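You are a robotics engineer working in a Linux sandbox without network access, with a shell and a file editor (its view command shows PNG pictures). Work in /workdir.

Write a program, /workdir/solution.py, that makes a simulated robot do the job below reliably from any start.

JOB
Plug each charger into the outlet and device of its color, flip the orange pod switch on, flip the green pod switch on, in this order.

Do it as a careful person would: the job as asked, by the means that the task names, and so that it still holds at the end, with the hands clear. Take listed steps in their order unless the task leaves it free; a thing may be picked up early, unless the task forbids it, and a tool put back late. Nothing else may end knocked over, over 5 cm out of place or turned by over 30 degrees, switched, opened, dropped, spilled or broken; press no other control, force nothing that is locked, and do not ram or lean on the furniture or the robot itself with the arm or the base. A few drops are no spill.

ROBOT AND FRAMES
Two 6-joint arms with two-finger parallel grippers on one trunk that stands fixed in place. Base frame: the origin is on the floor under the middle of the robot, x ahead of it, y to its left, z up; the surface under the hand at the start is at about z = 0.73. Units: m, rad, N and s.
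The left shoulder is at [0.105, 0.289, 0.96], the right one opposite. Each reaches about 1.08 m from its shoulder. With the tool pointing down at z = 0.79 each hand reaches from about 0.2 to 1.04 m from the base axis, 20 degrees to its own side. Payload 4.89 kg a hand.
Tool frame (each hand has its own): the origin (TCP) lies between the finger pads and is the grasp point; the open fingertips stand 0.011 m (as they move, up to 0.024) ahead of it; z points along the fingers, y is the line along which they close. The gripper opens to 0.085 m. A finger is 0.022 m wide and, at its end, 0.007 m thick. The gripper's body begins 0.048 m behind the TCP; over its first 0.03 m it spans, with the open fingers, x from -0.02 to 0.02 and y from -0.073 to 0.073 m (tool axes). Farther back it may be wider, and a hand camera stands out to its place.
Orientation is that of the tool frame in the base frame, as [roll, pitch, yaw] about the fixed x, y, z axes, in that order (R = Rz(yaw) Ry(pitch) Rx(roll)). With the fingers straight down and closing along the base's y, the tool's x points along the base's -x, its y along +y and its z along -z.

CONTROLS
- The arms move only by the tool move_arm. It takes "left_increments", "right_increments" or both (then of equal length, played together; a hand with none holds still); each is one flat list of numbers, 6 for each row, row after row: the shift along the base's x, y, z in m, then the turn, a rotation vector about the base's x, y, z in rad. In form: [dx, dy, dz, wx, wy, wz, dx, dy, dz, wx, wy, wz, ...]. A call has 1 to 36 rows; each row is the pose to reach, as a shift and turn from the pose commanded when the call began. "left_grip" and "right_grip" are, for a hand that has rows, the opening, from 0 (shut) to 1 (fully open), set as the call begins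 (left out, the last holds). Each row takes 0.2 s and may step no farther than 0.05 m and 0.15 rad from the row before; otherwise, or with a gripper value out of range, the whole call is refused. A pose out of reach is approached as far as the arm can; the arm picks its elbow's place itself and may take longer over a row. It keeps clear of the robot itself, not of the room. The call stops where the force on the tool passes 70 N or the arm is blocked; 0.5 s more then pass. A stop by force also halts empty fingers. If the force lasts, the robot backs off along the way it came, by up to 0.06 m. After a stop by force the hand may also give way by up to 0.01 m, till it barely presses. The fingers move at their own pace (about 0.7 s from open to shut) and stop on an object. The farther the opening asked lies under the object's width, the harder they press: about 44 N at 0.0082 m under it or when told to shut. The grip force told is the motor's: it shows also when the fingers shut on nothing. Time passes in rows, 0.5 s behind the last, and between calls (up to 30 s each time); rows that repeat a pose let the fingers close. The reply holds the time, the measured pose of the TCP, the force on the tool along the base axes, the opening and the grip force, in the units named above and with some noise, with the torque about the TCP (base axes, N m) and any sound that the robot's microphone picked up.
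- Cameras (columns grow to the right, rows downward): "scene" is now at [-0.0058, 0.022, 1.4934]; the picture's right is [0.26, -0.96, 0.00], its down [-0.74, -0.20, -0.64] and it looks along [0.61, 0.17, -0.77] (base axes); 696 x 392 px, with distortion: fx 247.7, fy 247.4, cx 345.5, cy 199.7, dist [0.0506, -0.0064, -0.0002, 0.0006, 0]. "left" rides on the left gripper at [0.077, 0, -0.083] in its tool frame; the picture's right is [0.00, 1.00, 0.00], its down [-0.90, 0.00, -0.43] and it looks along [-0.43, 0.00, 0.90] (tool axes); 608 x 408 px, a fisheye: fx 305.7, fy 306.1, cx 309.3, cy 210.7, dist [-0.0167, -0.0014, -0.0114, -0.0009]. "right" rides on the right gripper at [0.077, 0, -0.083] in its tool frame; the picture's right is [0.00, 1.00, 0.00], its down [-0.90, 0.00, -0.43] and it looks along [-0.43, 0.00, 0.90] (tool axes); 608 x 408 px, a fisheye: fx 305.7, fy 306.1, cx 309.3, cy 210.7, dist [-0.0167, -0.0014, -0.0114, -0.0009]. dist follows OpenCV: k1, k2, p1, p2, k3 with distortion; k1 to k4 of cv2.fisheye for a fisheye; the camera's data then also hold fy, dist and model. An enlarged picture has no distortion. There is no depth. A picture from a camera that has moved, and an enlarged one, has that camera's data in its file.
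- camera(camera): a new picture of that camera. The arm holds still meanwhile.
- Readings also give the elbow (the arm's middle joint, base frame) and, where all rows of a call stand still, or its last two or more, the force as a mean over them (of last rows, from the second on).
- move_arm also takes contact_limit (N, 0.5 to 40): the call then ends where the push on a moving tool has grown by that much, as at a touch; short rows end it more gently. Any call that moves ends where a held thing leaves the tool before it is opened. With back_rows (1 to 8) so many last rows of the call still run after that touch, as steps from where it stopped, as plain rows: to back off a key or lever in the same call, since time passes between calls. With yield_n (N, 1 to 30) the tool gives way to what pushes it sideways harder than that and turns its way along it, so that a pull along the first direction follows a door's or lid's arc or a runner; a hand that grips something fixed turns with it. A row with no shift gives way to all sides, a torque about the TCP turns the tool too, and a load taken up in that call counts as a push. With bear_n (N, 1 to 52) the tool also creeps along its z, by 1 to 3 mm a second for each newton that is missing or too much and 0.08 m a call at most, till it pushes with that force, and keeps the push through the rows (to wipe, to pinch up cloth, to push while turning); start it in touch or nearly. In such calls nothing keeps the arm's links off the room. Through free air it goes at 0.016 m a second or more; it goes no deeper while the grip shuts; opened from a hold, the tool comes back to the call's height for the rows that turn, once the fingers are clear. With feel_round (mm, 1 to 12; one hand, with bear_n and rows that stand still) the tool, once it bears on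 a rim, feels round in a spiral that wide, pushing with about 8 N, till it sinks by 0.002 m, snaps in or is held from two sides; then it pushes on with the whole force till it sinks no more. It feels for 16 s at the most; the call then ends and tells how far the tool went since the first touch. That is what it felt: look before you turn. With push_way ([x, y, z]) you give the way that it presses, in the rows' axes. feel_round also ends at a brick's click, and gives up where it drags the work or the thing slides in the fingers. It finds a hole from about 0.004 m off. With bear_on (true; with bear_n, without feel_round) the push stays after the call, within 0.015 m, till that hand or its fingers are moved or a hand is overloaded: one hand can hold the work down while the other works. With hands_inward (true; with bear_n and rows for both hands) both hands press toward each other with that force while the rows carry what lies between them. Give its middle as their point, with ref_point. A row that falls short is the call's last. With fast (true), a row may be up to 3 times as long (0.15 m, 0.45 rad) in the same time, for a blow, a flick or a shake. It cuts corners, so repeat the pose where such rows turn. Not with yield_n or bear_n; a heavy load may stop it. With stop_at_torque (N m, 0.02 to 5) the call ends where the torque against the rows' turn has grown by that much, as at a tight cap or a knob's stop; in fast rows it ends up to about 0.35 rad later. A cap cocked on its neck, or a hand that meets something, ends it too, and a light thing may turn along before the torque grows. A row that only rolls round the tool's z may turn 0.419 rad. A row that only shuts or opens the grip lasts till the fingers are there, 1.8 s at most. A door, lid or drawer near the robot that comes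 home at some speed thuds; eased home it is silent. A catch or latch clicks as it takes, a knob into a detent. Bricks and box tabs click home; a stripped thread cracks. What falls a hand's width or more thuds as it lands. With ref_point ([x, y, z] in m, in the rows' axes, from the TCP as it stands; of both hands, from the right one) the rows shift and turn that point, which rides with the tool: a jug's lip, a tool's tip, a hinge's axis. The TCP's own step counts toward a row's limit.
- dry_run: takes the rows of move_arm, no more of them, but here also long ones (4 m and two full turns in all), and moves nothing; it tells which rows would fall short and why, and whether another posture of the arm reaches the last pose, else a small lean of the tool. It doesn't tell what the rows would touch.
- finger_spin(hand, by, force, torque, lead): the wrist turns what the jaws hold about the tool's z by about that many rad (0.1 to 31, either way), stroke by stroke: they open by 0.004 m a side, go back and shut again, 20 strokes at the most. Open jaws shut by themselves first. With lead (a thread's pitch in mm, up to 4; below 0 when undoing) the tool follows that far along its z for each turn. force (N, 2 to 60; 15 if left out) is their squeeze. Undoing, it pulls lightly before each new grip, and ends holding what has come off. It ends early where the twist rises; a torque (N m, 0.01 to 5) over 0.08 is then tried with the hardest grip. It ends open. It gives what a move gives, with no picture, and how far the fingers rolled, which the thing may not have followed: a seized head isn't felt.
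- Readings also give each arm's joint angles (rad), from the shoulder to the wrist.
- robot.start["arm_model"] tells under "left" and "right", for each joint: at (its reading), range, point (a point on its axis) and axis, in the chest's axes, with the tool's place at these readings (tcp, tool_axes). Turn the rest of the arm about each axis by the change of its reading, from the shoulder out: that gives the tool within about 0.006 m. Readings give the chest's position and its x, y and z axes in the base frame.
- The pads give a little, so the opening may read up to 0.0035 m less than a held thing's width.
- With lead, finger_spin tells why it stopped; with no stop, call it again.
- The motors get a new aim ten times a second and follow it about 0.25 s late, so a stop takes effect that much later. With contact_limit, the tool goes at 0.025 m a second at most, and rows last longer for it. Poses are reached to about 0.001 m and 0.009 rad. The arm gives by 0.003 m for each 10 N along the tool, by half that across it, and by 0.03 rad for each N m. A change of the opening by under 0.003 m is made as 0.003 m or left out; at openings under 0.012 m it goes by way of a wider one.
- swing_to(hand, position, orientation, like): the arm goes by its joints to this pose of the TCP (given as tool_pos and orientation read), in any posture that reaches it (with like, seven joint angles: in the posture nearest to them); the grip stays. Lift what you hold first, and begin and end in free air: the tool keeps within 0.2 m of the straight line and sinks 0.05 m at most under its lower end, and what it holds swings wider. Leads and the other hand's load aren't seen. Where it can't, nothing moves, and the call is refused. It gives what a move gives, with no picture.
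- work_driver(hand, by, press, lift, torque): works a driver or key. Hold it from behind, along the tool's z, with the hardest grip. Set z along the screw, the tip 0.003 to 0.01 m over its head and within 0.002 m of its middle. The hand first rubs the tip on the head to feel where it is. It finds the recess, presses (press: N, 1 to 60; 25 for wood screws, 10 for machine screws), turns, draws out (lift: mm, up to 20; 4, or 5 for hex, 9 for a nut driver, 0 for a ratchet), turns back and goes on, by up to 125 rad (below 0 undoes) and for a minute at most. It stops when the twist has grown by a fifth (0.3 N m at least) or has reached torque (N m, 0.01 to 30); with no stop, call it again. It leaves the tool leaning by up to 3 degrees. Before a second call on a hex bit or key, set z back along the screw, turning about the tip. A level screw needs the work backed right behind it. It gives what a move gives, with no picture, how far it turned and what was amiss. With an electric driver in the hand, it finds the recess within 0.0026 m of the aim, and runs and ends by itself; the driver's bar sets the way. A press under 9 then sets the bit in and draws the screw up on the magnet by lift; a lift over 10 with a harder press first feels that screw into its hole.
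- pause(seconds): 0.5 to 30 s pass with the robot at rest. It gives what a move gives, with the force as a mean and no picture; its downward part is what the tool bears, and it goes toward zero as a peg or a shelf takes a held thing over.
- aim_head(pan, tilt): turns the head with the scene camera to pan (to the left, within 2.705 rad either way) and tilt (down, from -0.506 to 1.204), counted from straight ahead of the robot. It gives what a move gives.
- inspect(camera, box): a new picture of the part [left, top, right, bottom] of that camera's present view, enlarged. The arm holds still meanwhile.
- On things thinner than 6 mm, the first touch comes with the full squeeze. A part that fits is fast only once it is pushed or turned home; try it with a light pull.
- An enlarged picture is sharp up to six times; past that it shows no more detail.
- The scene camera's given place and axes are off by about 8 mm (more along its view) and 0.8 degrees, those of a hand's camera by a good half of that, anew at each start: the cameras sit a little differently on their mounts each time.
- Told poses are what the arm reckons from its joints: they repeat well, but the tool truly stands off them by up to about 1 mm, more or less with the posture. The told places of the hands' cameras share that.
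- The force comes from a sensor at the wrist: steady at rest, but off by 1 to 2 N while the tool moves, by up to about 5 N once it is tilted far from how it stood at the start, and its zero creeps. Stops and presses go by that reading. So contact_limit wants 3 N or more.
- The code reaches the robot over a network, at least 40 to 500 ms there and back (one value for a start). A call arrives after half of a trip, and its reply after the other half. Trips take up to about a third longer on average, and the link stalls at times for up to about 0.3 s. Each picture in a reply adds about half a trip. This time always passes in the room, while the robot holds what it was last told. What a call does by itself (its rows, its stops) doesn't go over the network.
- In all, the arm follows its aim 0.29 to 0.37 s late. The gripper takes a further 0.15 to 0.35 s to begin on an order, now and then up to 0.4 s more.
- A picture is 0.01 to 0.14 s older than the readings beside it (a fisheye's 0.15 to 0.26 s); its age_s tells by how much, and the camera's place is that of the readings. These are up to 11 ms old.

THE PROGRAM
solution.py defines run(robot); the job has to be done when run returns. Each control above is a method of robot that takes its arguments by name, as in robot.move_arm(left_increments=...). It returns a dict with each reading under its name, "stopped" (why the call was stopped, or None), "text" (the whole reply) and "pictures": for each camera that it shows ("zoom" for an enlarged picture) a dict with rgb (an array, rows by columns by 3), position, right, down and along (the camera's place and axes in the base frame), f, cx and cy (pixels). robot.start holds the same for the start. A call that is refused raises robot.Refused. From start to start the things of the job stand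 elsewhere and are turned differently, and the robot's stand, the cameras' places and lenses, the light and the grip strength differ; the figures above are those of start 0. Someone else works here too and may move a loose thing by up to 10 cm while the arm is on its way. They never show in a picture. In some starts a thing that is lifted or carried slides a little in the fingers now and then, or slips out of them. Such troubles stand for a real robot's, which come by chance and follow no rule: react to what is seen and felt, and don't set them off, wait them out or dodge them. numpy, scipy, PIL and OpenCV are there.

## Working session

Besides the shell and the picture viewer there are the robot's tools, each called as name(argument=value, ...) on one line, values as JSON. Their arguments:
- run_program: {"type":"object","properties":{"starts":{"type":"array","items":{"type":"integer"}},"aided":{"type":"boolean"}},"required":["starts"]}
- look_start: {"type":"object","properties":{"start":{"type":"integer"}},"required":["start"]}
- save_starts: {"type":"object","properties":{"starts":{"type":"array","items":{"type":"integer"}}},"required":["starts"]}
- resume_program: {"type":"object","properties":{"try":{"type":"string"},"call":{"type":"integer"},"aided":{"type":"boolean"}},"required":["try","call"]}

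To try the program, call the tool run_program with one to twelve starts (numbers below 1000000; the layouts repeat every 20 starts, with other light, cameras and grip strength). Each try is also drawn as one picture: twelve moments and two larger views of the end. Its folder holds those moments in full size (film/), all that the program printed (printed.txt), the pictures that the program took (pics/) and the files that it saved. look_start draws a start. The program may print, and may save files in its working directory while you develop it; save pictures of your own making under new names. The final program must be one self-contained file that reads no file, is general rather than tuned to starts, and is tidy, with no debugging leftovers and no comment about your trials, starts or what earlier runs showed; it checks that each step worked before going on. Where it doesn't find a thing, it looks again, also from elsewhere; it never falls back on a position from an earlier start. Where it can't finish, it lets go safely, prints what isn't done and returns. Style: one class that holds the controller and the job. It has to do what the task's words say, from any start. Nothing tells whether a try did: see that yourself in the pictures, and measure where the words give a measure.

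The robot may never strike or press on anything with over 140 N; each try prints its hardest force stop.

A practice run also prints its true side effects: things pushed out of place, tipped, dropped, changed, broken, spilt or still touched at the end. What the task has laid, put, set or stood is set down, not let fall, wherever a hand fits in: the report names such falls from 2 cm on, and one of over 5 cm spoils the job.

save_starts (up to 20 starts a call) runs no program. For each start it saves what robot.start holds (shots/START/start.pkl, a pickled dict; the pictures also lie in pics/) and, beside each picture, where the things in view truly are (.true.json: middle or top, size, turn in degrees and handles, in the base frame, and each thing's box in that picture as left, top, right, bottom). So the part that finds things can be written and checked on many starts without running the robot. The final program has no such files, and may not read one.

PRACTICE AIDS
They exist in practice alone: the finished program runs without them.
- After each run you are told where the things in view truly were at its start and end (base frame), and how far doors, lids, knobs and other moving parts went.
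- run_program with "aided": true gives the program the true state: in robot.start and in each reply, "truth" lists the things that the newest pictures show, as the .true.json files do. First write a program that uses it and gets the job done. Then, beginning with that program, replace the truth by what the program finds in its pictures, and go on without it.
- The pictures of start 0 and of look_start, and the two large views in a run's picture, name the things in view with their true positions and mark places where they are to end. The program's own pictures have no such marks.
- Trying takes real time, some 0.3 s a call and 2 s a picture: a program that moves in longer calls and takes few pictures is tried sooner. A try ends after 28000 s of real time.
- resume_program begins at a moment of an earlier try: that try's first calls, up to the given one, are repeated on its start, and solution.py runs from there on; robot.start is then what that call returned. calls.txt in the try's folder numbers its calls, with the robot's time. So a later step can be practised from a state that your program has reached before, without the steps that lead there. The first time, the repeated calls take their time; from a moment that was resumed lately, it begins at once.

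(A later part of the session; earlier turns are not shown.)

```bash
cd /workdir; sed -n 1,480p solution.py
```

```text
"""Plugs each charger into the outlet and the device of its colour, then switches both pods on.

The left arm does the work, guided by its own camera. Poses are 4 x 4 matrices in the base
frame. The hand's frame sits at the TCP with z up the fingers, y along the closing line and x
away from the camera. A part's frame sits in the middle of its body with x along its prongs, so
a hand that holds a part squarely has the part's axes.
"""
import itertools
from types import SimpleNamespace

import cv2
import numpy as np
from scipy.spatial.distance import cdist
from scipy.spatial.transform import Rotation


class ChargingJob:
    COLOURS = ('orange', 'green', 'blue')
    HUES = {'orange': (0.63, 0.78), 'green': (-0.75, 0.65), 'blue': (-0.77, -0.64)}
    SWITCHES = ('orange', 'green')

    # The two ends of a lead: the body's size and edge radius, the prongs' length, the black sleeve
    # through which the lead leaves the body, and the widest gap that still counts as plugged in.
    SHAPES = {
        'charger': SimpleNamespace(size=np.array([0.048, 0.030, 0.034]), radius=0.0043,
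                                   prongs=0.016, sleeve=0.0115, sleeve_radius=0.0039, play=0.0017),
        'plug': SimpleNamespace(size=np.array([0.026, 0.012, 0.012]), radius=0.0025,
                                prongs=0.009, sleeve=0.0097, sleeve_radius=0.00295, play=0.0023),
    }
    LEAD_WIDTH = 0.0033
    LEAD_REACH = 0.62
    OUTLET_HEIGHT = 0.042
    PORT_HEIGHTS = {'orange': 0.046, 'green': 0.046, 'blue': 0.0325}
    OUTLET_FRAME = np.array([0.046, 0.040])
    KNOB = np.array([0.0045, 0.0045, 0.0055])

    TOOL_TO_HAND = np.diag([-1.0, 1.0, -1.0])
    FULL_OPENING = 0.085
    STIFFNESS = 3300

    HOVER = 0.1
    CARRY = 0.042
    STANDOFF = 0.012
    MOST_TRIES = 12
    PROBES = ((0, 0), (0, 1), (0, -1), (1, 0), (-1, 0), (0, 2), (0, -2), (0, 0),
              (1, 1), (-1, -1), (-1, 1), (1, -1), (0, 3), (0, -3))

    def __init__(self, robot):
        self.robot = robot
        self.reading = robot.start
        self.told_mount = np.linalg.inv(self.hand()) @ self.told_pose(robot.start['pictures']['left'])
        self.mount_error = np.zeros(6)
        self.cast = np.zeros(2)
        self.table = 0.73
        self.sockets = {}
        self.lying = {}
        self.decoys = {(colour, kind): [] for colour in self.COLOURS for kind in self.SHAPES}
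        self.missed = {part: [] for part in self.decoys}
        self.tries = dict.fromkeys(self.decoys, 0)
        self.tangled = set()
        self.seated = set()
        self.switched = []
        self.held = None
        self.unloaded = np.zeros(3)

    # ------------------------------------------------------------------ geometry

    @staticmethod
    def pose(position=(0, 0, 0), yaw=0.0, pitch=0.0, roll=0.0):
        pose = np.eye(4)
        pose[:3, :3] = Rotation.from_euler('xyz', [roll, pitch, yaw]).as_matrix()
        pose[:3, 3] = position
        return pose

    @staticmethod
    def apply(pose, points):
        return np.asarray(points) @ pose[:3, :3].T + pose[:3, 3]

    @staticmethod
    def yaw_of(pose):
        return float(np.arctan2(-pose[0, 1], pose[1, 1]))

    @staticmethod
    def grid(*axes):
        return np.stack(np.meshgrid(*axes, indexing='ij'), -1)

    @staticmethod
    def fingertip(opening):
        """How far the fingertips stand below the TCP at this opening."""
        link = 0.0574
        return 0.024 - link + np.sqrt(link ** 2 - ((opening - 0.0115) / 2) ** 2)

    @staticmethod
    def rounded_box(size, radius):
        turns = np.linspace(0, np.pi / 2, 6)
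        corner = np.array([[np.cos(a) * np.cos(b), np.sin(a) * np.cos(b), np.sin(b)]
                           for a in turns for b in turns])
        corner = np.asarray(size) / 2 - radius + radius * corner
        return np.concatenate([corner * signs for signs in itertools.product((-1, 1), repeat=3)])

    @staticmethod
    def rod(start, end, radius):
        turns = np.linspace(0, 2 * np.pi, 32, endpoint=False)
        return np.array([[x, radius * np.cos(a), radius * np.sin(a)] for x in (start, end) for a in turns])

    def finger_pad(self, opening, side):
        turns = np.linspace(0, np.pi / 2, 7)
        section = np.r_[0.005 * np.c_[np.cos(turns), 1 - np.sin(turns)] + [0.006, 0], [[0.011, 0.038]]]
        return np.array([[end * x, side * (opening / 2 + y), z - self.fingertip(opening)]
                         for x, z in section for end in (-1, 1) for y in (0, 0.0065)])

    # ------------------------------------------------------------------ pictures

    def told_pose(self, picture):
        pose = self.pose(picture['position'])
        pose[:3, :3] = Rotation.from_matrix(np.c_[picture['right'], picture['down'], picture['along']]).as_matrix()
        return pose

    def mount(self, error):
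        """The camera's pose in the hand's frame, if it is off its told place and axes by this error."""
        mount = self.pose(self.told_mount[:3, 3] + error[:3])
        mount[:3, :3] = Rotation.from_rotvec(error[3:]).as_matrix() @ self.told_mount[:3, :3]
        return mount

    def shot_of(self, picture):
        hand = self.told_pose(picture) @ np.linalg.inv(self.told_mount)
        return SimpleNamespace(
            rgb=np.asarray(picture['rgb'], np.float32), hand=hand, maps=None,
            camera=hand @ self.mount(self.mount_error), lens=picture.get('dist'),
            focal=np.array([picture['f'], picture.get('fy', picture['f'])]),
            centre=np.array([picture['cx'], picture['cy']]))

    @staticmethod
    def project(shot, points):
        local = (np.asarray(points) - shot.camera[:3, 3]) @ shot.camera[:3, :3]
        across, depth = local[..., :2], local[..., 2:]
        if shot.lens is None:
            return across / np.maximum(depth, 1e-4) * shot.focal + shot.centre
        radius = np.linalg.norm(across, axis=-1, keepdims=True) + 1e-12
        angle = np.minimum(np.arctan2(radius, depth), 1.3)
        angle = angle * np.polyval([*shot.lens[::-1], 1], angle ** 2)
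        return across / radius * angle * shot.focal + shot.centre

    @staticmethod
    def sample(image, pixels):
        """The image's values at these pixels, zero outside of it."""
        flat = np.asarray(pixels, np.float32).reshape(-1, 2)
        rows = np.resize(flat, (len(flat) // 1024 + 1, 1024, 2))
        values = cv2.remap(image, rows, None, cv2.INTER_LINEAR)
        return values.reshape(-1, *image.shape[2:])[:len(flat)].reshape(pixels.shape[:-1] + image.shape[2:])

    def seen(self, shot, name, points):
        """The values of one of the shot's maps at points of the room."""
        return self.sample(self.maps(shot)[name], self.project(shot, points))

    @staticmethod
    def chroma(shot):
        log = np.log(cv2.GaussianBlur(shot.rgb, (0, 0), 0.8) + 8)
        return log[..., 0] - log[..., 1], log[..., 1] - log[..., 2]

    def balance_colours(self, shots):
        """Takes the camera's colour cast from the wood of the table."""
        wood = []
        for shot in shots:
            red, yellow = (part[:200] for part in self.chroma(shot))
            level = shot.rgb[:200, :, 0]
            chosen = (level > 70) & (level < 245) & (red > 0.05) & (red + yellow > 0.2)
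            wood.append(np.c_[red[chosen], yellow[chosen]])
        wood = np.concatenate(wood)
        if len(wood) > 1000:
            self.cast = np.median(wood, 0) - [0.2, 0.28]

    def maps(self, shot):
        """Images that are about 1 where the shot shows a colour or black, and 0 on the table."""
        if shot.maps is None:
            red, yellow = (part - cast for part, cast in zip(self.chroma(shot), self.cast))
            level = cv2.GaussianBlur(shot.rgb.max(2), (0, 0), 0.8)
            warmth = (red + yellow) / 1.23 - np.maximum(abs(red - 0.7 * yellow) - 0.3, 0)
            wood = ((warmth > 0.2) & (warmth < 0.55) & (level > 50)) | (level > 250)
            lit = np.clip((level - 15) / 25, 0, 1)

            def background(image, default):
                small = cv2.resize(np.where(wood, image, default).astype(np.float32), None,
                                   fx=0.125, fy=0.125, interpolation=cv2.INTER_AREA)
                small = cv2.medianBlur(np.clip(small, 0, 255).astype(np.uint8), 11)
                return cv2.resize(small, level.shape[::-1]).astype(np.float32)

            wood_warmth = np.clip(background(255 * warmth, 100) / 255, 0.15, 0.5)
            wood_level = background(level, np.median(level[wood]) if wood.any() else 128)
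            shot.maps = {
                'orange': np.clip((warmth - wood_warmth) / 0.4 - 0.15, 0, 1) * lit,
                'green': np.clip(np.minimum(-red, yellow) / 0.3 - 0.1, 0, 1) * lit,
                'blue': np.clip(np.minimum(-yellow, -red - yellow) / 0.3 - 0.1, 0, 1) * lit,
                'black': np.clip((0.8 - level / wood_level) / 0.4, 0, 1),
                'wood': np.clip(warmth / 0.2, level > 235, 1) * np.clip(2.5 * level / wood_level - 0.75, 0, 1),
                'level': level,
                'chroma': np.stack([red, yellow], -1) * lit[..., None],
            }
            shot.maps = {name: image.astype(np.float32) for name, image in shot.maps.items()}
            if shot.lens is None:
                shot.maps.update({colour: self.bridged(shot, colour) for colour in self.COLOURS})
        return shot.maps

    def bridged(self, shot, colour):
        """A colour's map in an enlarged shot, filled in where a lead of another colour crosses it."""
        crossed = np.max([shot.maps[other] for other in self.COLOURS if other != colour], 0)
        span = 2 * int(0.025 * shot.focal[0]) + 1
        closed = cv2.morphologyEx(shot.maps[colour], cv2.MORPH_CLOSE, np.ones((span, span), np.uint8))
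        return np.where(cv2.dilate(crossed, np.ones((9, 9), np.uint8)) > 0.4, closed, shot.maps[colour])

    # ------------------------------------------------------------------ fitting outlines

    def outline(self, shot, solid, spacing=6.0):
        """Points along the outline of a convex solid in a shot, and their outward normals."""
        pixels = self.project(shot, solid)
        first = cv2.convexHull(pixels.astype(np.float32), returnPoints=False)[:, 0]
        second = np.roll(first, -1)
        sides = pixels[second] - pixels[first]
        lengths = np.linalg.norm(sides, axis=1)
        walked = np.r_[0, np.cumsum(lengths)]
        stops = np.linspace(0, walked[-1], int(np.clip(walked[-1] / spacing, 16, 240)), endpoint=False)
        side = np.searchsorted(walked, stops, 'right') - 1
        share = ((stops - walked[side]) / lengths[side])[:, None]
        points = solid[first[side]] * (1 - share) + solid[second[side]] * share
        return points, sides[side][:, ::-1] * [1, -1] / lengths[side, None]

    @staticmethod
    def everywhere(points, _):
        return np.ones(len(points), bool)

    def edges(self, image, pixels, normals, reach):
        """Where the image falls most steeply along each normal, and how steeply."""
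        steps = np.arange(-reach - 2, reach + 3.0)
        lines = pixels[:, None] + steps[:, None] * normals[:, None]
        along = normals[:, None, ::-1] * [1, -1]
        profiles = np.mean([self.sample(image, lines + k * along) for k in range(-2, 3)], 0)
        fall = -np.gradient(cv2.GaussianBlur(profiles, (0, 1), max(0.8, reach / 12)), axis=1)
        best = np.argmax((fall * np.exp(-0.5 * (steps / reach) ** 2))[:, 2:-2], 1) + 2
        before, peak, after = (fall[np.arange(len(best)), best + k] for k in (-1, 0, 1))
        between = (before - after) / np.minimum(2 * (before - 2 * peak + after), -1e-9)
        return steps[best] + np.clip(between, -1, 1), peak

    def fit(self, outlines, place, spread, reaches):
        """Moves a model until its outlines lie on the edges in the shots.

        place(values) gives the model's pose and spread says how far each value may be from zero.
        outlines lists (shot, image, solid, keep): a solid of the model, an image in which it is
        brighter than its surroundings, and keep(points, normals), which picks the visible part of
        its outline. Returns the values and the share of the outline that found its edge.
        """
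        values, spread = np.zeros(len(spread)), np.asarray(spread, float)
        for reach in reaches:
            pose, marks = place(values), []
            for shot, image, solid, keep in outlines:
                points, normals = self.outline(shot, self.apply(pose, solid))
                pixels = self.project(shot, points)
                points = self.apply(np.linalg.inv(pose), points)
                chosen = ((pixels > 3) & (pixels < np.array(image.shape[::-1]) - 4)).all(1) & keep(points, normals)
                if chosen.sum() < 4:
                    continue
                points, normals, pixels = points[chosen], normals[chosen], pixels[chosen]
                offsets, steepness = self.edges(image, pixels, normals, reach)
                weights = np.clip(steepness / max(0.6 * np.percentile(steepness, 75), 1e-6), 0, 1)
                marks.append((shot, points, normals, pixels + offsets[:, None] * normals, weights))
            if not marks:
                return values, 0.0

            def misses(trial):
                pose = place(trial)
                return np.concatenate([((self.project(shot, self.apply(pose, points)) - found) * normals).sum(1)
                                       for shot, points, normals, found, _ in marks])

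            weights = np.concatenate([mark[-1] for mark in marks])
            for round_ in range(4):
                miss = misses(values)
                slopes = np.stack([(misses(values + 1e-5 * unit) - miss) / 1e-5 for unit in np.eye(len(values))], 1)
                scale = max(reach / (2 + 2 * round_), 0.7)
                trust = weights / (1 + (miss / scale) ** 2) / (3 * scale) ** 2
                values = values - np.linalg.solve(slopes.T @ (trust[:, None] * slopes) + np.diag(spread ** -2),
                                                  slopes.T @ (trust * miss) + values / spread ** 2)
        return values, float(np.mean((abs(misses(values)) < 2) & (weights > 0.3)))

    def fit_fingers(self, shots, openings):
        """The error of the camera's mount, from the finger pads' outlines in shots of one hand pose."""
        outlines = []
        for shot, opening in zip(shots, openings):
            view = SimpleNamespace(**{**vars(shot), 'camera': np.eye(4)})
            for side in (-1, 1):
                def clear(_, normals, side=side):
                    return (normals[:, 0] * side < -0.3) | (normals[:, 1] < -0.9)
                outlines.append((view, -shot.rgb[..., 0], self.finger_pad(opening, side), clear))
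        for start in 0.008 * np.r_[np.zeros((1, 6)), np.eye(3, 6), -np.eye(3, 6)]:
            error, quality = self.fit(outlines, lambda error, start=start: np.linalg.inv(self.mount(start + error)),
                                      [0.004] * 3 + [0.006] * 3, (70, 50, 30, 15, 8, 4, 3))
            if quality > 0.7:
                break
        return start + error, quality

    # ------------------------------------------------------------------ finding things

    @staticmethod
    def peaks(scores, gap, count):
        """The indices of the highest local maxima of a score image, best first."""
        tops = (scores >= cv2.dilate(scores, np.ones((gap, gap), np.uint8))) & (scores > 0.02)
        found = []
        for index in sorted(zip(*np.nonzero(tops)), key=lambda index: -scores[index]):
            if all(np.abs(np.subtract(index, other)).max() > gap // 2 for other in found):
                found.append(index)
                if len(found) == count:
                    break
        return found

    def in_view(self, shot, points):
        """Whether points lie in the sharp middle of a wide shot, clear of the fingers."""
        pixels = self.project(shot, points)
        return (np.linalg.norm(pixels - shot.centre, axis=-1) < 270) & (pixels[..., 1] > 12) & (pixels[..., 1] < 268)

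    def find_row(self, shots, score):
        """Three things, one of each colour, that stand in a row facing the robot.

        score(shot, colour, places) rates a grid of places on the table. Returns their rough places.
        """
        places = self.grid(np.arange(0.45, 1.0, 0.003), np.arange(-0.4, 0.9, 0.003), [self.table])[:, :, 0]
        visible = [self.in_view(shot, places + [0, 0, 0.04])
                   & (np.linalg.norm(places - shot.camera[:3, 3], axis=-1) < 0.55)
                   & (places[..., 0] > shot.camera[0, 3] + 0.1) for shot in shots]
        options = []
        for colour in self.COLOURS:
            total = sum(np.maximum(score(shot, colour, places), 0) * view for shot, view in zip(shots, visible))
            total = (total / (np.sum(visible, 0) + 0.5)).astype(np.float32)
            options.append([(total[index], places[index]) for index in self.peaks(total, 15, 5)])
        rows = []
        for row in itertools.product(*options):
            gaps = [abs(a[1] - b[1]) for a, b in itertools.combinations(row, 2)]
            if all(0.05 < gap[1] < 0.3 and gap[0] < 0.015 + 0.15 * gap[1] for gap in gaps):
                rows.append((np.prod([rating for rating, _ in row]), [place for _, place in row]))
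        return dict(zip(self.COLOURS, max(rows, key=lambda row: row[0])[1])) if rows else None

    def outlet_score(self, shot, colour, places):
        """How much a place looks like the foot of an upright frame of this colour on white."""
        def tint(rise):
            return self.seen(shot, 'chroma', places + [0, 0, self.OUTLET_HEIGHT + rise])

        top, middle, bottom = (tint(rise) @ np.float32(self.HUES[colour]) for rise in (0.018, 0, -0.018))
        top, bottom = (cv2.dilate(cv2.blur(bar, (11, 1)), np.ones((3, 1), np.uint8)) for bar in (top, bottom))
        sides = cv2.dilate(cv2.blur(middle, (1, 5)), np.ones((1, 3), np.uint8))
        bars = np.sort([top, bottom, np.roll(sides, 7, 1), np.roll(sides, -7, 1)], 0)
        white = np.exp(-(cv2.blur(np.linalg.norm(tint(0), axis=-1), (7, 3)) / 0.25) ** 2)
        return 4 * white * ((bars[0] + bars[1]) / 2 - cv2.blur(middle, (7, 3)))

    def device_score(self, shot, colour, places):
        """How much a place looks like the front of a block of this colour on a black holder."""
        low, high = (self.seen(shot, colour, places + [0, 0, rise]) for rise in (0.028, 0.042))
        block = np.roll(cv2.blur(np.minimum(low, high), (7, 7)), -3, 0)
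        holder = cv2.blur(self.seen(shot, 'black', places + [0.02, 0, 0.012]), (41, 13))
        return (block - np.roll(block, 8, 0)) * np.minimum(3 * holder, 1)

    def match_part(self, shot, colour, kind, near):
        """The best of many poses for a part lying near a place, and its rating."""
        shape = self.SHAPES[kind]
        half = shape.size / 2
        step = half[1] / 4
        inside = self.grid(np.linspace(-0.8, 0.8, 7) * half[0], np.linspace(-0.6, 0.6, 3) * half[1]).reshape(-1, 2)
        beside = self.grid(np.linspace(-0.8, 0.8, 5) * half[0], np.array([-1, 1]) * (half[1] + 0.005)).reshape(-1, 2)
        around = np.r_[beside, self.grid([half[0] + 0.005], np.array([-0.6, 0, 0.6]) * half[1])[0]]
        sleeve = np.c_[-half[0] - shape.sleeve * np.array([0.45, 0.65, 0.85]), np.zeros(3)]
        lead = np.c_[-half[0] - shape.sleeve - np.array([0.006, 0.010]), np.zeros(2)]
        trials = self.grid(near[0] + step * np.arange(-3, 4), near[1] + step * np.arange(-3, 4),
                           np.radians(np.arange(-180, 180, 7.5))).reshape(-1, 1, 3)
        cos, sin = np.cos(trials[..., 2]), np.sin(trials[..., 2])

        def values(name, points, height):
            x = trials[..., 0] + cos * points[:, 0] - sin * points[:, 1]
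            y = trials[..., 1] + sin * points[:, 0] + cos * points[:, 1]
            return self.seen(shot, name, np.stack([x, y, np.full_like(x, self.table + height)], -1))

        def filled(points):
            return np.minimum(*(values(colour, points, share * shape.size[2]) for share in (0.15, 0.85))).mean(1)

        body = filled(inside) - filled(around)
        tail = (values('black', sleeve, half[2]) * (1 - values(colour, sleeve, half[2]))).mean(1)
        tail = tail + 0.5 * values(colour, lead, 0.8 * half[2]).mean(1)
        alone = 1 - values(colour, 1.8 * around, half[2]).mean(1)
        wood = np.maximum(*(values('wood', 1.6 * beside, height) for height in (0, shape.size[2]))).mean(1)
        ratings = body * alone ** 2 * (1 + 0.5 * tail) * (0.3 + 0.7 * wood)
        x, y, yaw = trials[np.argmax(ratings), 0]
        return self.pose([x, y, self.table + half[2]], yaw), float(ratings.max())

    def spot_part(self, shot, colour, kind, around, span):
        """Rated poses at which the shot may show the part lying, within span of a place."""
        size = self.SHAPES[kind].size
        step = size[1] / 7
        offsets = np.arange(-span, span, step)
        places = self.grid(around[0] + offsets, around[1] + offsets, [self.table])[:, :, 0]
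        foot = np.minimum(*(self.seen(shot, colour, places + [0, 0, share * size[2]]) for share in (0.15, 0.85)))
        blobs = cv2.GaussianBlur(foot, (0, 0), 2.5) - cv2.GaussianBlur(foot, (0, 0), 8)
        if shot.lens is not None:
            blobs *= self.in_view(shot, places + [0, 0, size[2] / 2])
        blobs *= self.open_table(places)
        return [self.match_part(shot, colour, kind, places[index])
                for index in self.peaks(blobs, 11, 3) if blobs[index] > 0.15]

    def part_outlines(self, shot, colour, kind, roll=0.0, hidden=None):
        """What fit needs of a part: its coloured body and its black sleeve.

        hidden names what can't be trusted: the 'flanks' between the fingers or the 'front' in a socket.
        """
        shape = self.SHAPES[kind]
        back = -shape.size[0] / 2
        body = self.apply(self.pose(roll=roll), self.rounded_box(shape.size, shape.radius))
        sleeve = self.rod(back - shape.sleeve, back, shape.sleeve_radius)
        maps = self.maps(shot)

        def clear_of_sleeve(points, normals):
            clear = (points[:, 0] > 0) | (abs(points[:, 1]) > 1.5 * shape.sleeve_radius)
            if hidden == 'flanks':
                clear &= (abs(normals[:, 0]) < 0.4) | (points[:, 0] < -0.018)
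            return clear & (points[:, 0] < 0) if hidden == 'front' else clear

        def clear_of_body_and_lead(points, _):
            return (points[:, 0] < back - 0.6 * shape.sleeve) & (abs(points[:, 1]) > 0.7 * shape.sleeve_radius)

        return [(shot, maps[colour], body, clear_of_sleeve), (shot, -maps['level'], sleeve, clear_of_body_and_lead)]

    def fit_part(self, shot, colour, kind, start, spread, reaches, **model):
        """The pose of a part that is near start, and how well it fits."""
        def place(values):
            return start @ self.pose(values[:3], *values[3:])

        values, quality = self.fit(self.part_outlines(shot, colour, kind, **model), place, spread, reaches)
        return place(values), quality

    def fit_lying(self, shot, colour, kind, rough):
        """The exact pose of a part on the table, how well it fits, and whether it lies on its side.

        A plug is so light that its lead can prop it up or hold it on an edge.
        """
        size = self.SHAPES[kind].size
        lies = [(0, size[2] / 2, 1e-4), (np.pi / 2, size[1] / 2, 1e-4)]
        if kind == 'plug':
            lies[1:] = [(roll, 0.7 * size[2], 0.1) for roll in (0, np.pi / 4)]
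        results = []
        for swerve, (roll, height, lean) in itertools.product((0, -0.17, 0.17), lies):
            start = self.pose([*rough[:2, 3], self.table + height], self.yaw_of(rough) + swerve)
            pose, quality = self.fit_part(shot, colour, kind, start, [0.005, 0.005, 0.01 * lean, 0.2, lean, lean],
                                          (24, 14, 8, 4), roll=roll)
            results.append(SimpleNamespace(pose=self.pose(pose[:3, 3], self.yaw_of(pose)), quality=quality,
                                           on_side=roll > 1))
            if quality > 0.85:
                break
        return max(results, key=lambda result: result.quality)

    def face_grid(self, frame, across, up, step):
        """Points on the upright plane through a frame's origin, rows running upward."""
        return self.apply(frame, self.grid([0], np.arange(-across, across, step), np.arange(-up, up, step))[0]
                          .transpose(1, 0, 2))

    def fit_outlet(self, shots, colour, rough):
        """The middle of an outlet, from its coloured frame, and how well that fits."""
        def plate(size, radius):
            return self.rounded_box([2 * radius, *size], radius) * [0, 1, 1]

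        outlines = []
        for shot in shots:
            tint = self.maps(shot)['chroma'] @ np.float32(self.HUES[colour])
            outlines += [(shot, tint, plate(self.OUTLET_FRAME, 0.004), self.everywhere),
                         (shot, -tint, plate(self.OUTLET_FRAME - 0.008, 0.001), self.everywhere)]

        def place(values):
            return rough @ self.pose(values[:3], values[3])

        values, quality = self.fit(outlines, place, [0.01, 0.01, 0.005, 0.1], (70, 50, 30, 15, 8, 4))
        return place(values), quality

    def port_image(self, shot, colour):
        """An image that is bright on a device's coloured shell and dark on what is set into it."""
        maps = self.maps(shot)
        return maps[colour] * np.sqrt(maps['level'])

    def spot_ports(self, shot, colour, rough, across):
```

```bash
cd /workdir; sed -n 480,940p solution.py
```

```text
    def spot_ports(self, shot, colour, rough, across):
        """Places on a device's front, best first, where a round hole is set into its colour."""
        step = 0.00025
        points = self.face_grid(rough, across, 0.025, step)
        shell = self.sample(self.port_image(shot, colour), self.project(shot, points))
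        hole = cv2.GaussianBlur(shell, (0, 0), 0.0012 / step)
        shell = cv2.GaussianBlur(shell, (0, 0), 0.0005 / step)
        turns = np.linspace(0, 2 * np.pi, 12, endpoint=False)
        ring = np.sort([np.roll(shell, np.round(0.005 / step * np.array([np.cos(a), np.sin(a)])).astype(int), (0, 1))
                        for a in turns], 0)[:3].mean(0)
        scores = (ring - hole) / (ring + 2)
        return [points[index] for index in self.peaks(scores, 31, 3) if scores[index] > 0.25]

    def fit_port(self, shot, colour, rough):
        """The middle of a round port in the upright plane through rough, and how well it fits."""
        def place(values):
            return rough @ self.pose([0, *values[:2]]) @ np.diag([1, 1 + values[2], 1 + values[3], 1])

        outline = shot, -self.port_image(shot, colour), self.rod(0, 0, 0.003), self.everywhere
        values, quality = self.fit([outline], place, [0.003, 0.003, 0.2, 0.2], (14, 8, 4))
        return place(values)[:3, 3], quality

    @staticmethod
    def triangulate(shots, points):
        """Where the sight lines from each shot through its point meet, and by how much they miss."""
        origins = [shot.camera[:3, 3] for shot in shots]
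        ways = [(point - origin) / np.linalg.norm(point - origin) for point, origin in zip(points, origins)]
        across = [np.eye(3) - np.outer(way, way) for way in ways]
        meeting = np.linalg.solve(sum(across), sum(a @ origin for a, origin in zip(across, origins)))
        return meeting, max(np.linalg.norm(a @ (meeting - origin)) for a, origin in zip(across, origins))

    def spot_knobs(self, shot, pod_top):
        """Places on a pod's top, best first, where a small black block stands."""
        step = 0.00025
        points = self.apply(pod_top, self.grid(np.arange(-0.03, 0.03, step), np.arange(-0.025, 0.025, step),
                                               [self.KNOB[2] / 2])[:, :, 0])
        level = self.seen(shot, 'level', points)
        sides = np.minimum(*(np.roll(cv2.blur(level, (9, 21)), shift, 1) for shift in (-18, 18)))
        scores = (sides - cv2.blur(level, (15, 21))) / (sides + 20)
        return [points[index] for index in self.peaks(scores, 31, 3) if scores[index] > 0.15]

    def fit_knob(self, shots, rough):
        """The middle of a switch's knob, and how well it fits."""
        outlines = [(shot, -self.maps(shot)['level'], self.rounded_box(self.KNOB, 0.0005), self.everywhere)
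                    for shot in shots]
        values, quality = self.fit(outlines, lambda values: rough @ self.pose(values), [0.003] * 3, (14, 8, 4))
        return rough @ self.pose(values), quality

    def slot_ahead(self, shot, colour, knob):
        """How far the pale slot in a pod's top reaches from the knob's middle toward the plug."""
        ahead = np.arange(0.004, 0.014, 0.00025)
        points = self.apply(knob, self.grid(-ahead, [-0.0045, -0.0008, 0.0008, 0.0045], [-self.KNOB[2] / 2])[:, :, 0])
        tint = self.seen(shot, 'chroma', points) @ np.float32(self.HUES[colour])
        shell = np.median(tint[:, [0, 3]])
        return ahead[0] + 0.00025 * np.sum(tint[:, 1:3].mean(1) < 0.45 * shell)

    # ------------------------------------------------------------------ moving and looking

    def hand(self, side='left'):
        pose = self.pose(self.reading[side + '_tool_pos'])
        pose[:3, :3] = Rotation.from_euler('xyz', self.reading[side + '_orientation']).as_matrix() @ self.TOOL_TO_HAND
        return pose

    def force(self):
        return np.array(self.reading['left_ft_force'], float)

    def width(self):
        return float(self.reading['left_gripper_width'])

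    def heard(self, sound):
        return any(line.startswith('heard') and sound in line for line in self.reading['text'].splitlines())

    def way_to(self, target, side='left'):
        now = self.hand(side)
        return target[:3, 3] - now[:3, 3], Rotation.from_matrix(target[:3, :3] @ now[:3, :3].T).as_rotvec()

    def shift(self, way=(0, 0, 0), turn=(0, 0, 0), opening=None, step=0.04, hold=0, side='left', **options):
        """Moves the hand's commanded pose in a straight line. Returns whether it ran to its end."""
        count = int(np.ceil(max(np.linalg.norm(way) / step, np.linalg.norm(turn) / min(4 * step, 0.13), 1)))
        count = min(count, 36 - hold)
        rows = np.outer(np.minimum(np.arange(1, count + hold + 1) / count, 1), np.r_[way, turn])
        options[side + '_increments'] = rows.ravel().tolist()
        if opening is not None:
            options[side + '_grip'] = float(np.clip(opening / self.FULL_OPENING, 0, 1))
        self.reading = self.robot.move_arm(**options)
        return not self.reading['stopped']

    def go(self, target, side='left', **options):
        """Moves the hand through free air to a pose."""
        for _ in range(3):
            if not self.shift(*self.way_to(target, side), side=side, **options):
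                raise RuntimeError(f"the arm was stopped: {self.reading['stopped']}")
            way, turn = self.way_to(target, side)
            if np.linalg.norm(way) < 0.003 and np.linalg.norm(turn) < 0.03:
                return
        raise RuntimeError('a pose is out of reach')

    def set_opening(self, opening):
        self.shift(opening=opening, hold=4)

    def raised(self, pose, height):
        return self.pose([0, 0, height]) @ pose

    def travel(self, target, **options):
        """Takes the empty hand to a pose by a way that stays above all that is on the table."""
        now = self.hand()
        if now[2, 3] < self.table + self.HOVER - 0.01:
            self.go(self.raised(now, self.table + self.HOVER - now[2, 3]), step=0.02)
        if abs(self.yaw_of(target) - self.yaw_of(now)) > 2.8:
            self.go(self.pose((self.hand()[:3, 3] + target[:3, 3]) / 2))
        self.go(target, hold=2, **options)

    def look(self):
        self.reading = {**self.reading, **self.robot.camera(camera='left')}
        return self.shot_of(self.reading['pictures']['left'])

    def zoom(self, point, span):
        """An enlarged shot of all within span of a point."""
        lens = self.shot_of(self.robot.start['pictures']['left'])
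        lens.camera = self.hand() @ self.mount(self.mount_error)
        size = np.array(lens.rgb.shape[1::-1]) - 1
        half = np.clip(lens.focal[0] * span / np.linalg.norm(point - lens.camera[:3, 3]), 50, size.min() / 2)
        middle = np.clip(self.project(lens, point), half, size - half)
        box = [int(value) for value in np.r_[middle - half, middle + half]]
        self.reading = {**self.reading, **self.robot.inspect(camera='left', box=box)}
        return self.shot_of(self.reading['pictures']['zoom'])

    def look_down(self, x, y):
        """A wide shot of the table from above a place."""
        hand = self.pose(pitch=-0.3)
        hand[:3, 3] = [x, y, self.table + 0.32] - self.apply(hand, self.told_mount[:3, 3])
        self.travel(hand, opening=self.FULL_OPENING)
        return self.look()

    def look_from_both_sides(self, frame, back, span, apart=0.028):
        """Two enlarged shots of a frame's origin, with the hand turned as it will work there."""
        shots = []
        sides = (-1, 1) if self.apply(np.linalg.inv(frame), self.hand()[:3, 3])[1] < 0 else (1, -1)
        for side in sides:
            hand = frame @ self.pose([-back, side * apart, 0])
            hand[2, 3] = self.table + self.HOVER - 0.008
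            self.travel(hand, opening=self.FULL_OPENING)
            shots.append(self.zoom(frame[:3, 3], span))
        return shots

    # ------------------------------------------------------------------ getting to know the place

    def calibrate(self):
        """Finds how the hand's camera really sits, from the fingers seen against the table."""
        for x, y in ((0.33, 0.28), (0.28, 0.12), (0.28, 0.5), (0.42, 0.2)):
            self.travel(self.pose([x, y, self.table + 0.14]), opening=self.FULL_OPENING)
            shots, openings = [], []
            for opening, span in ((self.FULL_OPENING, 0.052), (0.028, 0.032)):
                self.set_opening(opening)
                shots.append(self.zoom(self.apply(self.hand(), [0, 0, -0.005]), span))
                openings.append(self.width())
            error, quality = self.fit_fingers(shots, openings)
            if quality > 0.7:
                self.mount_error = error
                return
        raise RuntimeError("the fingers can't be made out in the hand's camera")

    def viewpoints(self, round_):
        """Places to look down from. Each round has its own."""
        ahead, aside = ((0, 0), (0.07, 0.12), (0.03, -0.12))[round_ % 3]
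        return [(x + ahead, y + aside) for x, y in
                ((0.28, 0.3), (0.28, 0.55), (0.52, 0.55), (0.52, 0.3), (0.52, 0.05), (0.28, 0.05))]

    @staticmethod
    def sighting(shots, found, height):
        """A socket's place, the line of sight to it, and the height of the table that it implies."""
        sight = found[:3, 3] - np.mean([shot.camera[:3, 3] for shot in shots], 0)
        return SimpleNamespace(place=found[:3, 3], sight=sight, table=found[2, 3] - height)

    def locate_outlet(self, colour, rough):
        for back, apart in ((0.05, 0.028), (0.05, 0.035), (0.07, 0.02)):
            shots = self.look_from_both_sides(rough, back, 0.045, apart)
            found, quality = self.fit_outlet(shots, colour, rough)
            if quality > 0.55:
                return self.sighting(shots, found, self.OUTLET_HEIGHT)
        raise RuntimeError(f'the {colour} outlet was not found')

    def pair_up_port(self, shots, colour, near):
        """The one place at a port's height where both shots show a port, or None."""
        yaw = self.yaw_of(near)
        fits = [[self.fit_port(shot, colour, self.pose(place, yaw))
                 for place in self.spot_ports(shot, colour, near, 0.015)] for shot in shots]
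        for pair in itertools.product(*fits):
            places, qualities = zip(*pair)
            meeting, miss = self.triangulate(shots, places)
            too_high = meeting[2] - self.table - self.PORT_HEIGHTS[colour]
            if min(qualities) > 0.6 and miss < 0.001 and abs(too_high) < 0.004:
                return self.pose(meeting, yaw)
        return None

    def locate_port(self, colour, rough):
        for back, apart in ((0.06, 0.015), (0.075, 0.03)):
            hand = rough @ self.pose([-back, apart - 0.015, 0])
            hand[2, 3] = self.table + self.HOVER
            self.travel(hand, opening=self.FULL_OPENING)
            for place in self.spot_ports(self.zoom(rough[:3, 3], 0.075), colour, rough, 0.07):
                near = self.pose(place, self.yaw_of(rough))
                shots = self.look_from_both_sides(near, back - 0.02, 0.028)
                found = self.pair_up_port(shots, colour, near)
                if found is not None:
                    return self.sighting(shots, found, self.PORT_HEIGHTS[colour])
        raise RuntimeError(f'the port of the {colour} device was not found')

    @staticmethod
    def facing(places):
        """The heading that meets a row of places squarely."""
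        places = np.array(list(places))
        return -float(np.arctan(np.polyfit(places[:, 1], places[:, 0], 1)[0]))

    def locate_row(self, kind, rough, locate):
        """Measures a row of sockets from close by, and evens out their distances by their heights."""
        yaw = self.facing(rough.values())
        row = {colour: locate(colour, self.pose(place + [0, 0, self.OUTLET_HEIGHT], yaw))
               for colour, place in sorted(rough.items(), key=lambda item: -item[1][1])}
        table = float(np.median([seen.table for seen in row.values()]))
        places = {colour: seen.place + seen.sight / seen.sight[2] * (table - seen.table)
                  for colour, seen in row.items()}
        yaw = self.facing(places.values())
        ahead = [place @ self.pose(yaw=yaw)[:3, 0] for place in places.values()]
        if max(np.ptp(ahead), np.ptp([seen.table for seen in row.values()])) > 0.004:
            raise RuntimeError(f'the sockets for the {kind}s are not seen in one line')
        self.sockets.update({(colour, kind): self.pose(place, yaw) for colour, place in places.items()})
        return table

    def prepare(self):
        """Clears the right arm away, calibrates, and finds the sockets and the chargers."""
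        self.go(self.pose([0.42, -0.55, 1.1]), side='right')
        self.calibrate()
        for round_ in range(3):
            shots = [self.look_down(*place) for place in self.viewpoints(round_)]
            self.balance_colours(shots)
            outlets, devices = self.find_row(shots, self.outlet_score), self.find_row(shots, self.device_score)
            if outlets and devices:
                try:
                    self.table = self.locate_row('charger', outlets, self.locate_outlet)
                    self.locate_row('plug', devices, self.locate_port)
                except RuntimeError as trouble:
                    print(f'{trouble}; looking again')
                    continue
                for shot in shots:
                    self.note_parts(shot, [(colour, 'charger') for colour in self.COLOURS])
                return
        raise RuntimeError('the power strip and the holder were not both found')

    def open_table(self, places):
        """Whether a loose part can lie at these places: not on the fixtures or far behind them."""
        free = np.ones(places.shape[:-1], bool)
        for box in self.fixtures().values():
            local = self.apply(np.linalg.inv(box.pose), places)
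            free &= (abs(local[..., :2]) > box.half).any(-1) & (local[..., 0] < box.half[0])
        return free

    def note_parts(self, shot, parts):
        """Keeps, for each of these parts, the most convincing place where it has been seen lying."""
        for part in parts:
            for pose, rating in self.spot_part(shot, *part, shot.camera[:2, 3] + [0.15, 0], 0.28):
                doubted = any(np.linalg.norm(pose[:2, 3] - place) < 0.02 for place in self.decoys[part])
                rating *= 0.5 if doubted else 1
                if (part[0], 'charger') in self.seated:
                    rating *= np.linalg.norm(pose[:2, 3] - self.home((part[0], 'charger'))[:2, 3]) < self.LEAD_REACH
                if rating > (self.lying[part].rating if part in self.lying else 0.3):
                    self.lying[part] = SimpleNamespace(pose=pose, rating=rating, on_side=False)

    def search(self, parts, near):
        """Looks over the table, beginning near a place, until these parts have all been seen."""
        for part in parts:
            self.lying.pop(part, None)
        for round_ in range(3):
            first = near[:2] - [0.16, 0]
            places = [first] if round_ == 0 else []
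            places += sorted(self.viewpoints(round_), key=lambda place: np.linalg.norm(place - first))
            for x, y in places:
                self.note_parts(self.look_down(max(x, 0.28), y), parts)
                if all(part in self.lying and self.lying[part].rating > 0.85 for part in parts):
                    return
            if all(part in self.lying for part in parts):
                return
        missing = ', '.join(' '.join(part) for part in parts if part not in self.lying)
        raise RuntimeError(f'not found anywhere on the table: {missing}')

    # ------------------------------------------------------------------ room for the hand

    @staticmethod
    def box(pose, half, top):
        return SimpleNamespace(pose=pose, half=np.array(half), top=top)

    def home(self, part):
        """The pose of a part that is fully plugged in."""
        return self.sockets[part] @ self.pose([-self.SHAPES[part[1]].size[0] / 2, 0, 0])

    def fixtures(self):
        """The power strip and the holder as upright boxes, by the kind of part that they take."""
        boxes = {}
        for kind, depth, overhang, rise in (('charger', 0.05, 0.047, 0.024), ('plug', 0.06, 0.06, 0.011)):
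            sockets = [self.sockets[colour, kind] for colour in self.COLOURS]
            across = [self.apply(np.linalg.inv(sockets[0]), socket[:3, 3])[1] for socket in sockets]
            middle = sockets[0] @ self.pose([depth / 2, (min(across) + max(across)) / 2, 0])
            boxes[kind] = self.box(middle, [depth / 2, np.ptp(across) / 2 + overhang],
                                   max(socket[2, 3] for socket in sockets) + rise)
        return boxes

    def part_boxes(self, kind, pose):
        """A part as two upright boxes: its body, and the slimmer line of its prongs and sleeve."""
        shape = self.SHAPES[kind]
        half = shape.size / 2
        return [self.box(pose, half[:2], pose[2, 3] + half[2]),
                self.box(pose, [half[0] + shape.prongs, half[1] / 2], pose[2, 3] + shape.sleeve_radius)]

    def obstacles(self, but):
        """All that stands on the table as upright boxes, but for one part."""
        poses = {part: seen.pose for part, seen in self.lying.items()}
        poses.update({part: self.home(part) for part in self.seated})
        poses.pop(but, None)
        boxes = [box for part, pose in poses.items() for box in self.part_boxes(part[1], pose)]
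        return [*self.fixtures().values(), *boxes]

    def gap_to(self, boxes, points):
        """The smallest level distance from the points to a box that is high enough to meet them."""
        gap = np.inf
        for box in boxes:
            low = points[points[:, 2] < box.top + 0.002]
            if len(low):
                beyond = abs(self.apply(np.linalg.inv(box.pose), low)[:, :2]) - box.half
                gap = min(gap, (np.linalg.norm(np.maximum(beyond, 0), axis=1) + np.minimum(beyond.max(1), 0)).min())
        return gap

    def gripper_points(self, opening):
        """Points on the outside of the fingers and their links, in the hand's frame."""
        points = []
        for rise, thickness, depth in ((0, 0.007, 0.011), (0.005, 0.013, 0.011), (0.036, 0.019, 0.02),
                                       (0.041, 0.031, 0.02), (0.05, 0.036, 0.02), (0.058, 0.042, 0.02),
                                       (0.07, 0.05, 0.02)):
            across = np.linspace(opening / 2, opening / 2 + thickness, 6)
            points.append(self.grid(np.linspace(-depth, depth, 5), np.r_[-across, across],
                                    [rise - self.fingertip(opening)]).reshape(-1, 3))
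        return np.concatenate(points)

    def corridor(self, part):
        """The room in front of a socket that the hand and the part need to plug in."""
        shape = self.SHAPES[part[1]]
        length = shape.size[0] + shape.prongs + shape.sleeve + self.STANDOFF
        middle = self.sockets[part] @ self.pose([-length / 2, 0, 0])
        return self.box(middle, [length / 2, shape.size[1] / 2 + 0.02], np.inf)

    def footprint(self, kind, pose):
        """Points around a part's outline, seen from above."""
        return np.concatenate([self.apply(pose, self.grid(np.linspace(-1, 1, 7) * box.half[0],
                                                          [-box.half[1], box.half[1]], [0]).reshape(-1, 3))
                               for box in self.part_boxes(kind, pose)])

    def lanes(self, part):
        """What must be clear to plug in a part: its corridor, and where a charger's lead will come down."""
        if part[1] == 'plug':
            return [self.corridor(part)]
        socket = self.sockets[part]
        toward_device = np.sign(self.apply(np.linalg.inv(socket), self.sockets[part[0], 'plug'][:3, 3])[1])
        under_lead = self.box(socket @ self.pose([-0.11, 0.052 * toward_device, 0]), [0.06, 0.068], np.inf)
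        return [self.corridor(part), under_lead]

    def blockers(self, part):
        """The loose chargers that lie in this part's lanes."""
        return [other for other, seen in self.lying.items() if other != part and other[1] == 'charger'
                and self.gap_to(self.lanes(part), self.footprint('charger', seen.pose)) < 0.003]

    def charger_due(self):
        """The charger whose turn it is: that of the empty outlet farthest from the devices."""
        holder = self.fixtures()['plug'].pose[:3, 3]
        return max((part for part in self.sockets if part[1] == 'charger' and part not in self.seated),
                   key=lambda part: np.linalg.norm(self.sockets[part][:3, 3] - holder), default=None)

    def free_place(self, part, start, yaws, rolls=(0,), tow=None):
        """The shortest level way to where the part is easy to take at these headings and leans of the hand.

        A charger that must wait for its turn is also kept out of the lanes of the one that is due. With tow,
        the grasp by which it will be slid there, the way must be open and lead out from under other leads.
        """
        kind = part[1]
        boxes = self.obstacles(part)
        lanes = self.lanes(self.charger_due()) if kind == 'charger' and part != self.charger_due() else []
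        opening = self.SHAPES[kind].size[1] + 0.011
        hand = self.gripper_points(opening) + [-0.003, 0, self.fingertip(opening) + 0.002]
        poses = [self.pose([*start[:2, 3], self.table], yaw) for yaw in yaws]
        hand = np.concatenate([self.apply(pose @ self.pose(roll=roll), hand) for pose in poses for roll in rolls])
        outline = np.concatenate([self.footprint(kind, pose) for pose in poses])
        track = self.footprint(kind, poses[0])
        leeway = min(self.gap_to(boxes, track) - 0.001, 0.003)
        ways = self.grid(np.arange(-0.2, 0.061, 0.01), np.arange(-0.12, 0.121, 0.01), [0]).reshape(-1, 3)
        best = -np.inf, np.zeros(3)
        for way in sorted(ways, key=np.linalg.norm):
            if not -0.42 < start[0, 3] + way[0] - self.sockets[part][0, 3] < -0.04:
                continue
            room = min(self.gap_to(boxes, hand + way), self.gap_to(boxes + lanes, outline + way))
            steps = np.outer(np.linspace(0, 1, 8), way)
            if tow and len(tow.leads):
                passing = cdist((tow.hand[:3, 3] + steps)[:, :2], tow.leads[:, :2]).min(1)
                room = min(room, cdist((outline + way)[:, :2], tow.leads[:, :2]).min() - 0.004)
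                room = min(room, 0.005) if passing.min() < min(passing[0] - 0.002, 0.015) else room
            if tow and self.gap_to(boxes, (track + steps[:, None]).reshape(-1, 3)) < leeway:
                room = min(room, 0.012) - 0.02
            if room > best[0]:
                best = room, way
            if room > 0.012:
                break
        return best[1]

    # ------------------------------------------------------------------ taking and carrying

    def hand_yaw(self, pose):
        """The hand's heading over a lying part: the part's own, or its reverse if the wrist can't."""
        yaw = self.yaw_of(pose)
        return yaw if -2.6 < yaw < 2.0 else yaw - np.copysign(np.pi, yaw)

    def examine(self, part):
        """Hovers squarely over a loose part, wherever it is by now, and measures how it lies."""
        colour, kind = part
        near = self.sockets[part][:3, 3] - [0.12, 0, 0]
        for _ in range(8):
            if part not in self.lying:
                self.search([part], near)
            rough = self.lying[part].pose
            near = rough[:3, 3]
            hover = self.pose([*near[:2], self.table + self.HOVER], self.hand_yaw(rough))
            self.travel(hover, opening=0.05)
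            shot = self.zoom(near, 0.06)
            spotted = max(self.spot_part(shot, colour, kind, near, 0.05), key=lambda seen: seen[1], default=None)
            found = self.fit_lying(shot, colour, kind, spotted[0]) if spotted and spotted[1] > 0.5 else None
            if found is None or found.quality < 0.45:
                self.decoys[part].append(near[:2])
                del self.lying[part]
                continue
            found.rating, found.shot = spotted[1], shot
            self.lying[part] = found
            if (np.linalg.norm(found.pose[:2, 3] - near[:2]) < 0.012
                    and abs(np.sin(self.yaw_of(found.pose) - self.yaw_of(hover))) < 0.2
                    and np.cos(self.hand_yaw(found.pose) - self.yaw_of(hover)) > 0):
                self.note_neighbours(shot, part)
                return found
        raise RuntimeError(f"the {colour} {kind} can't be made out from close by")

    def note_neighbours(self, shot, part):
        """Corrects the places of the other loose parts of this kind that a close shot shows."""
        for other in [(colour, part[1]) for colour in self.COLOURS]:
            if other != part and other not in self.seated:
                for rough, rating in self.spot_part(shot, *other, self.lying[part].pose[:3, 3], 0.06)[:1]:
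                    found = self.fit_lying(shot, *other, rough)
                    if rating > 0.8 and found.quality > 0.6:
                        found.rating = rating
                        self.lying[other] = found

    def other_leads(self, part, seen):
        """Points near a part where a lead of another colour may run, in layers from the table to its top."""
        size = self.SHAPES[part[1]].size
        offsets = np.arange(-0.07, 0.07, 0.002)
        heights = self.table + 0.002 + np.linspace(0, size[2], 4)
        places = self.grid(seen.pose[0, 3] + offsets, seen.pose[1, 3] + offsets, heights).reshape(-1, 3)
        places = places[(abs(self.apply(np.linalg.inv(seen.pose), places)) > size / 2).any(1)]
```

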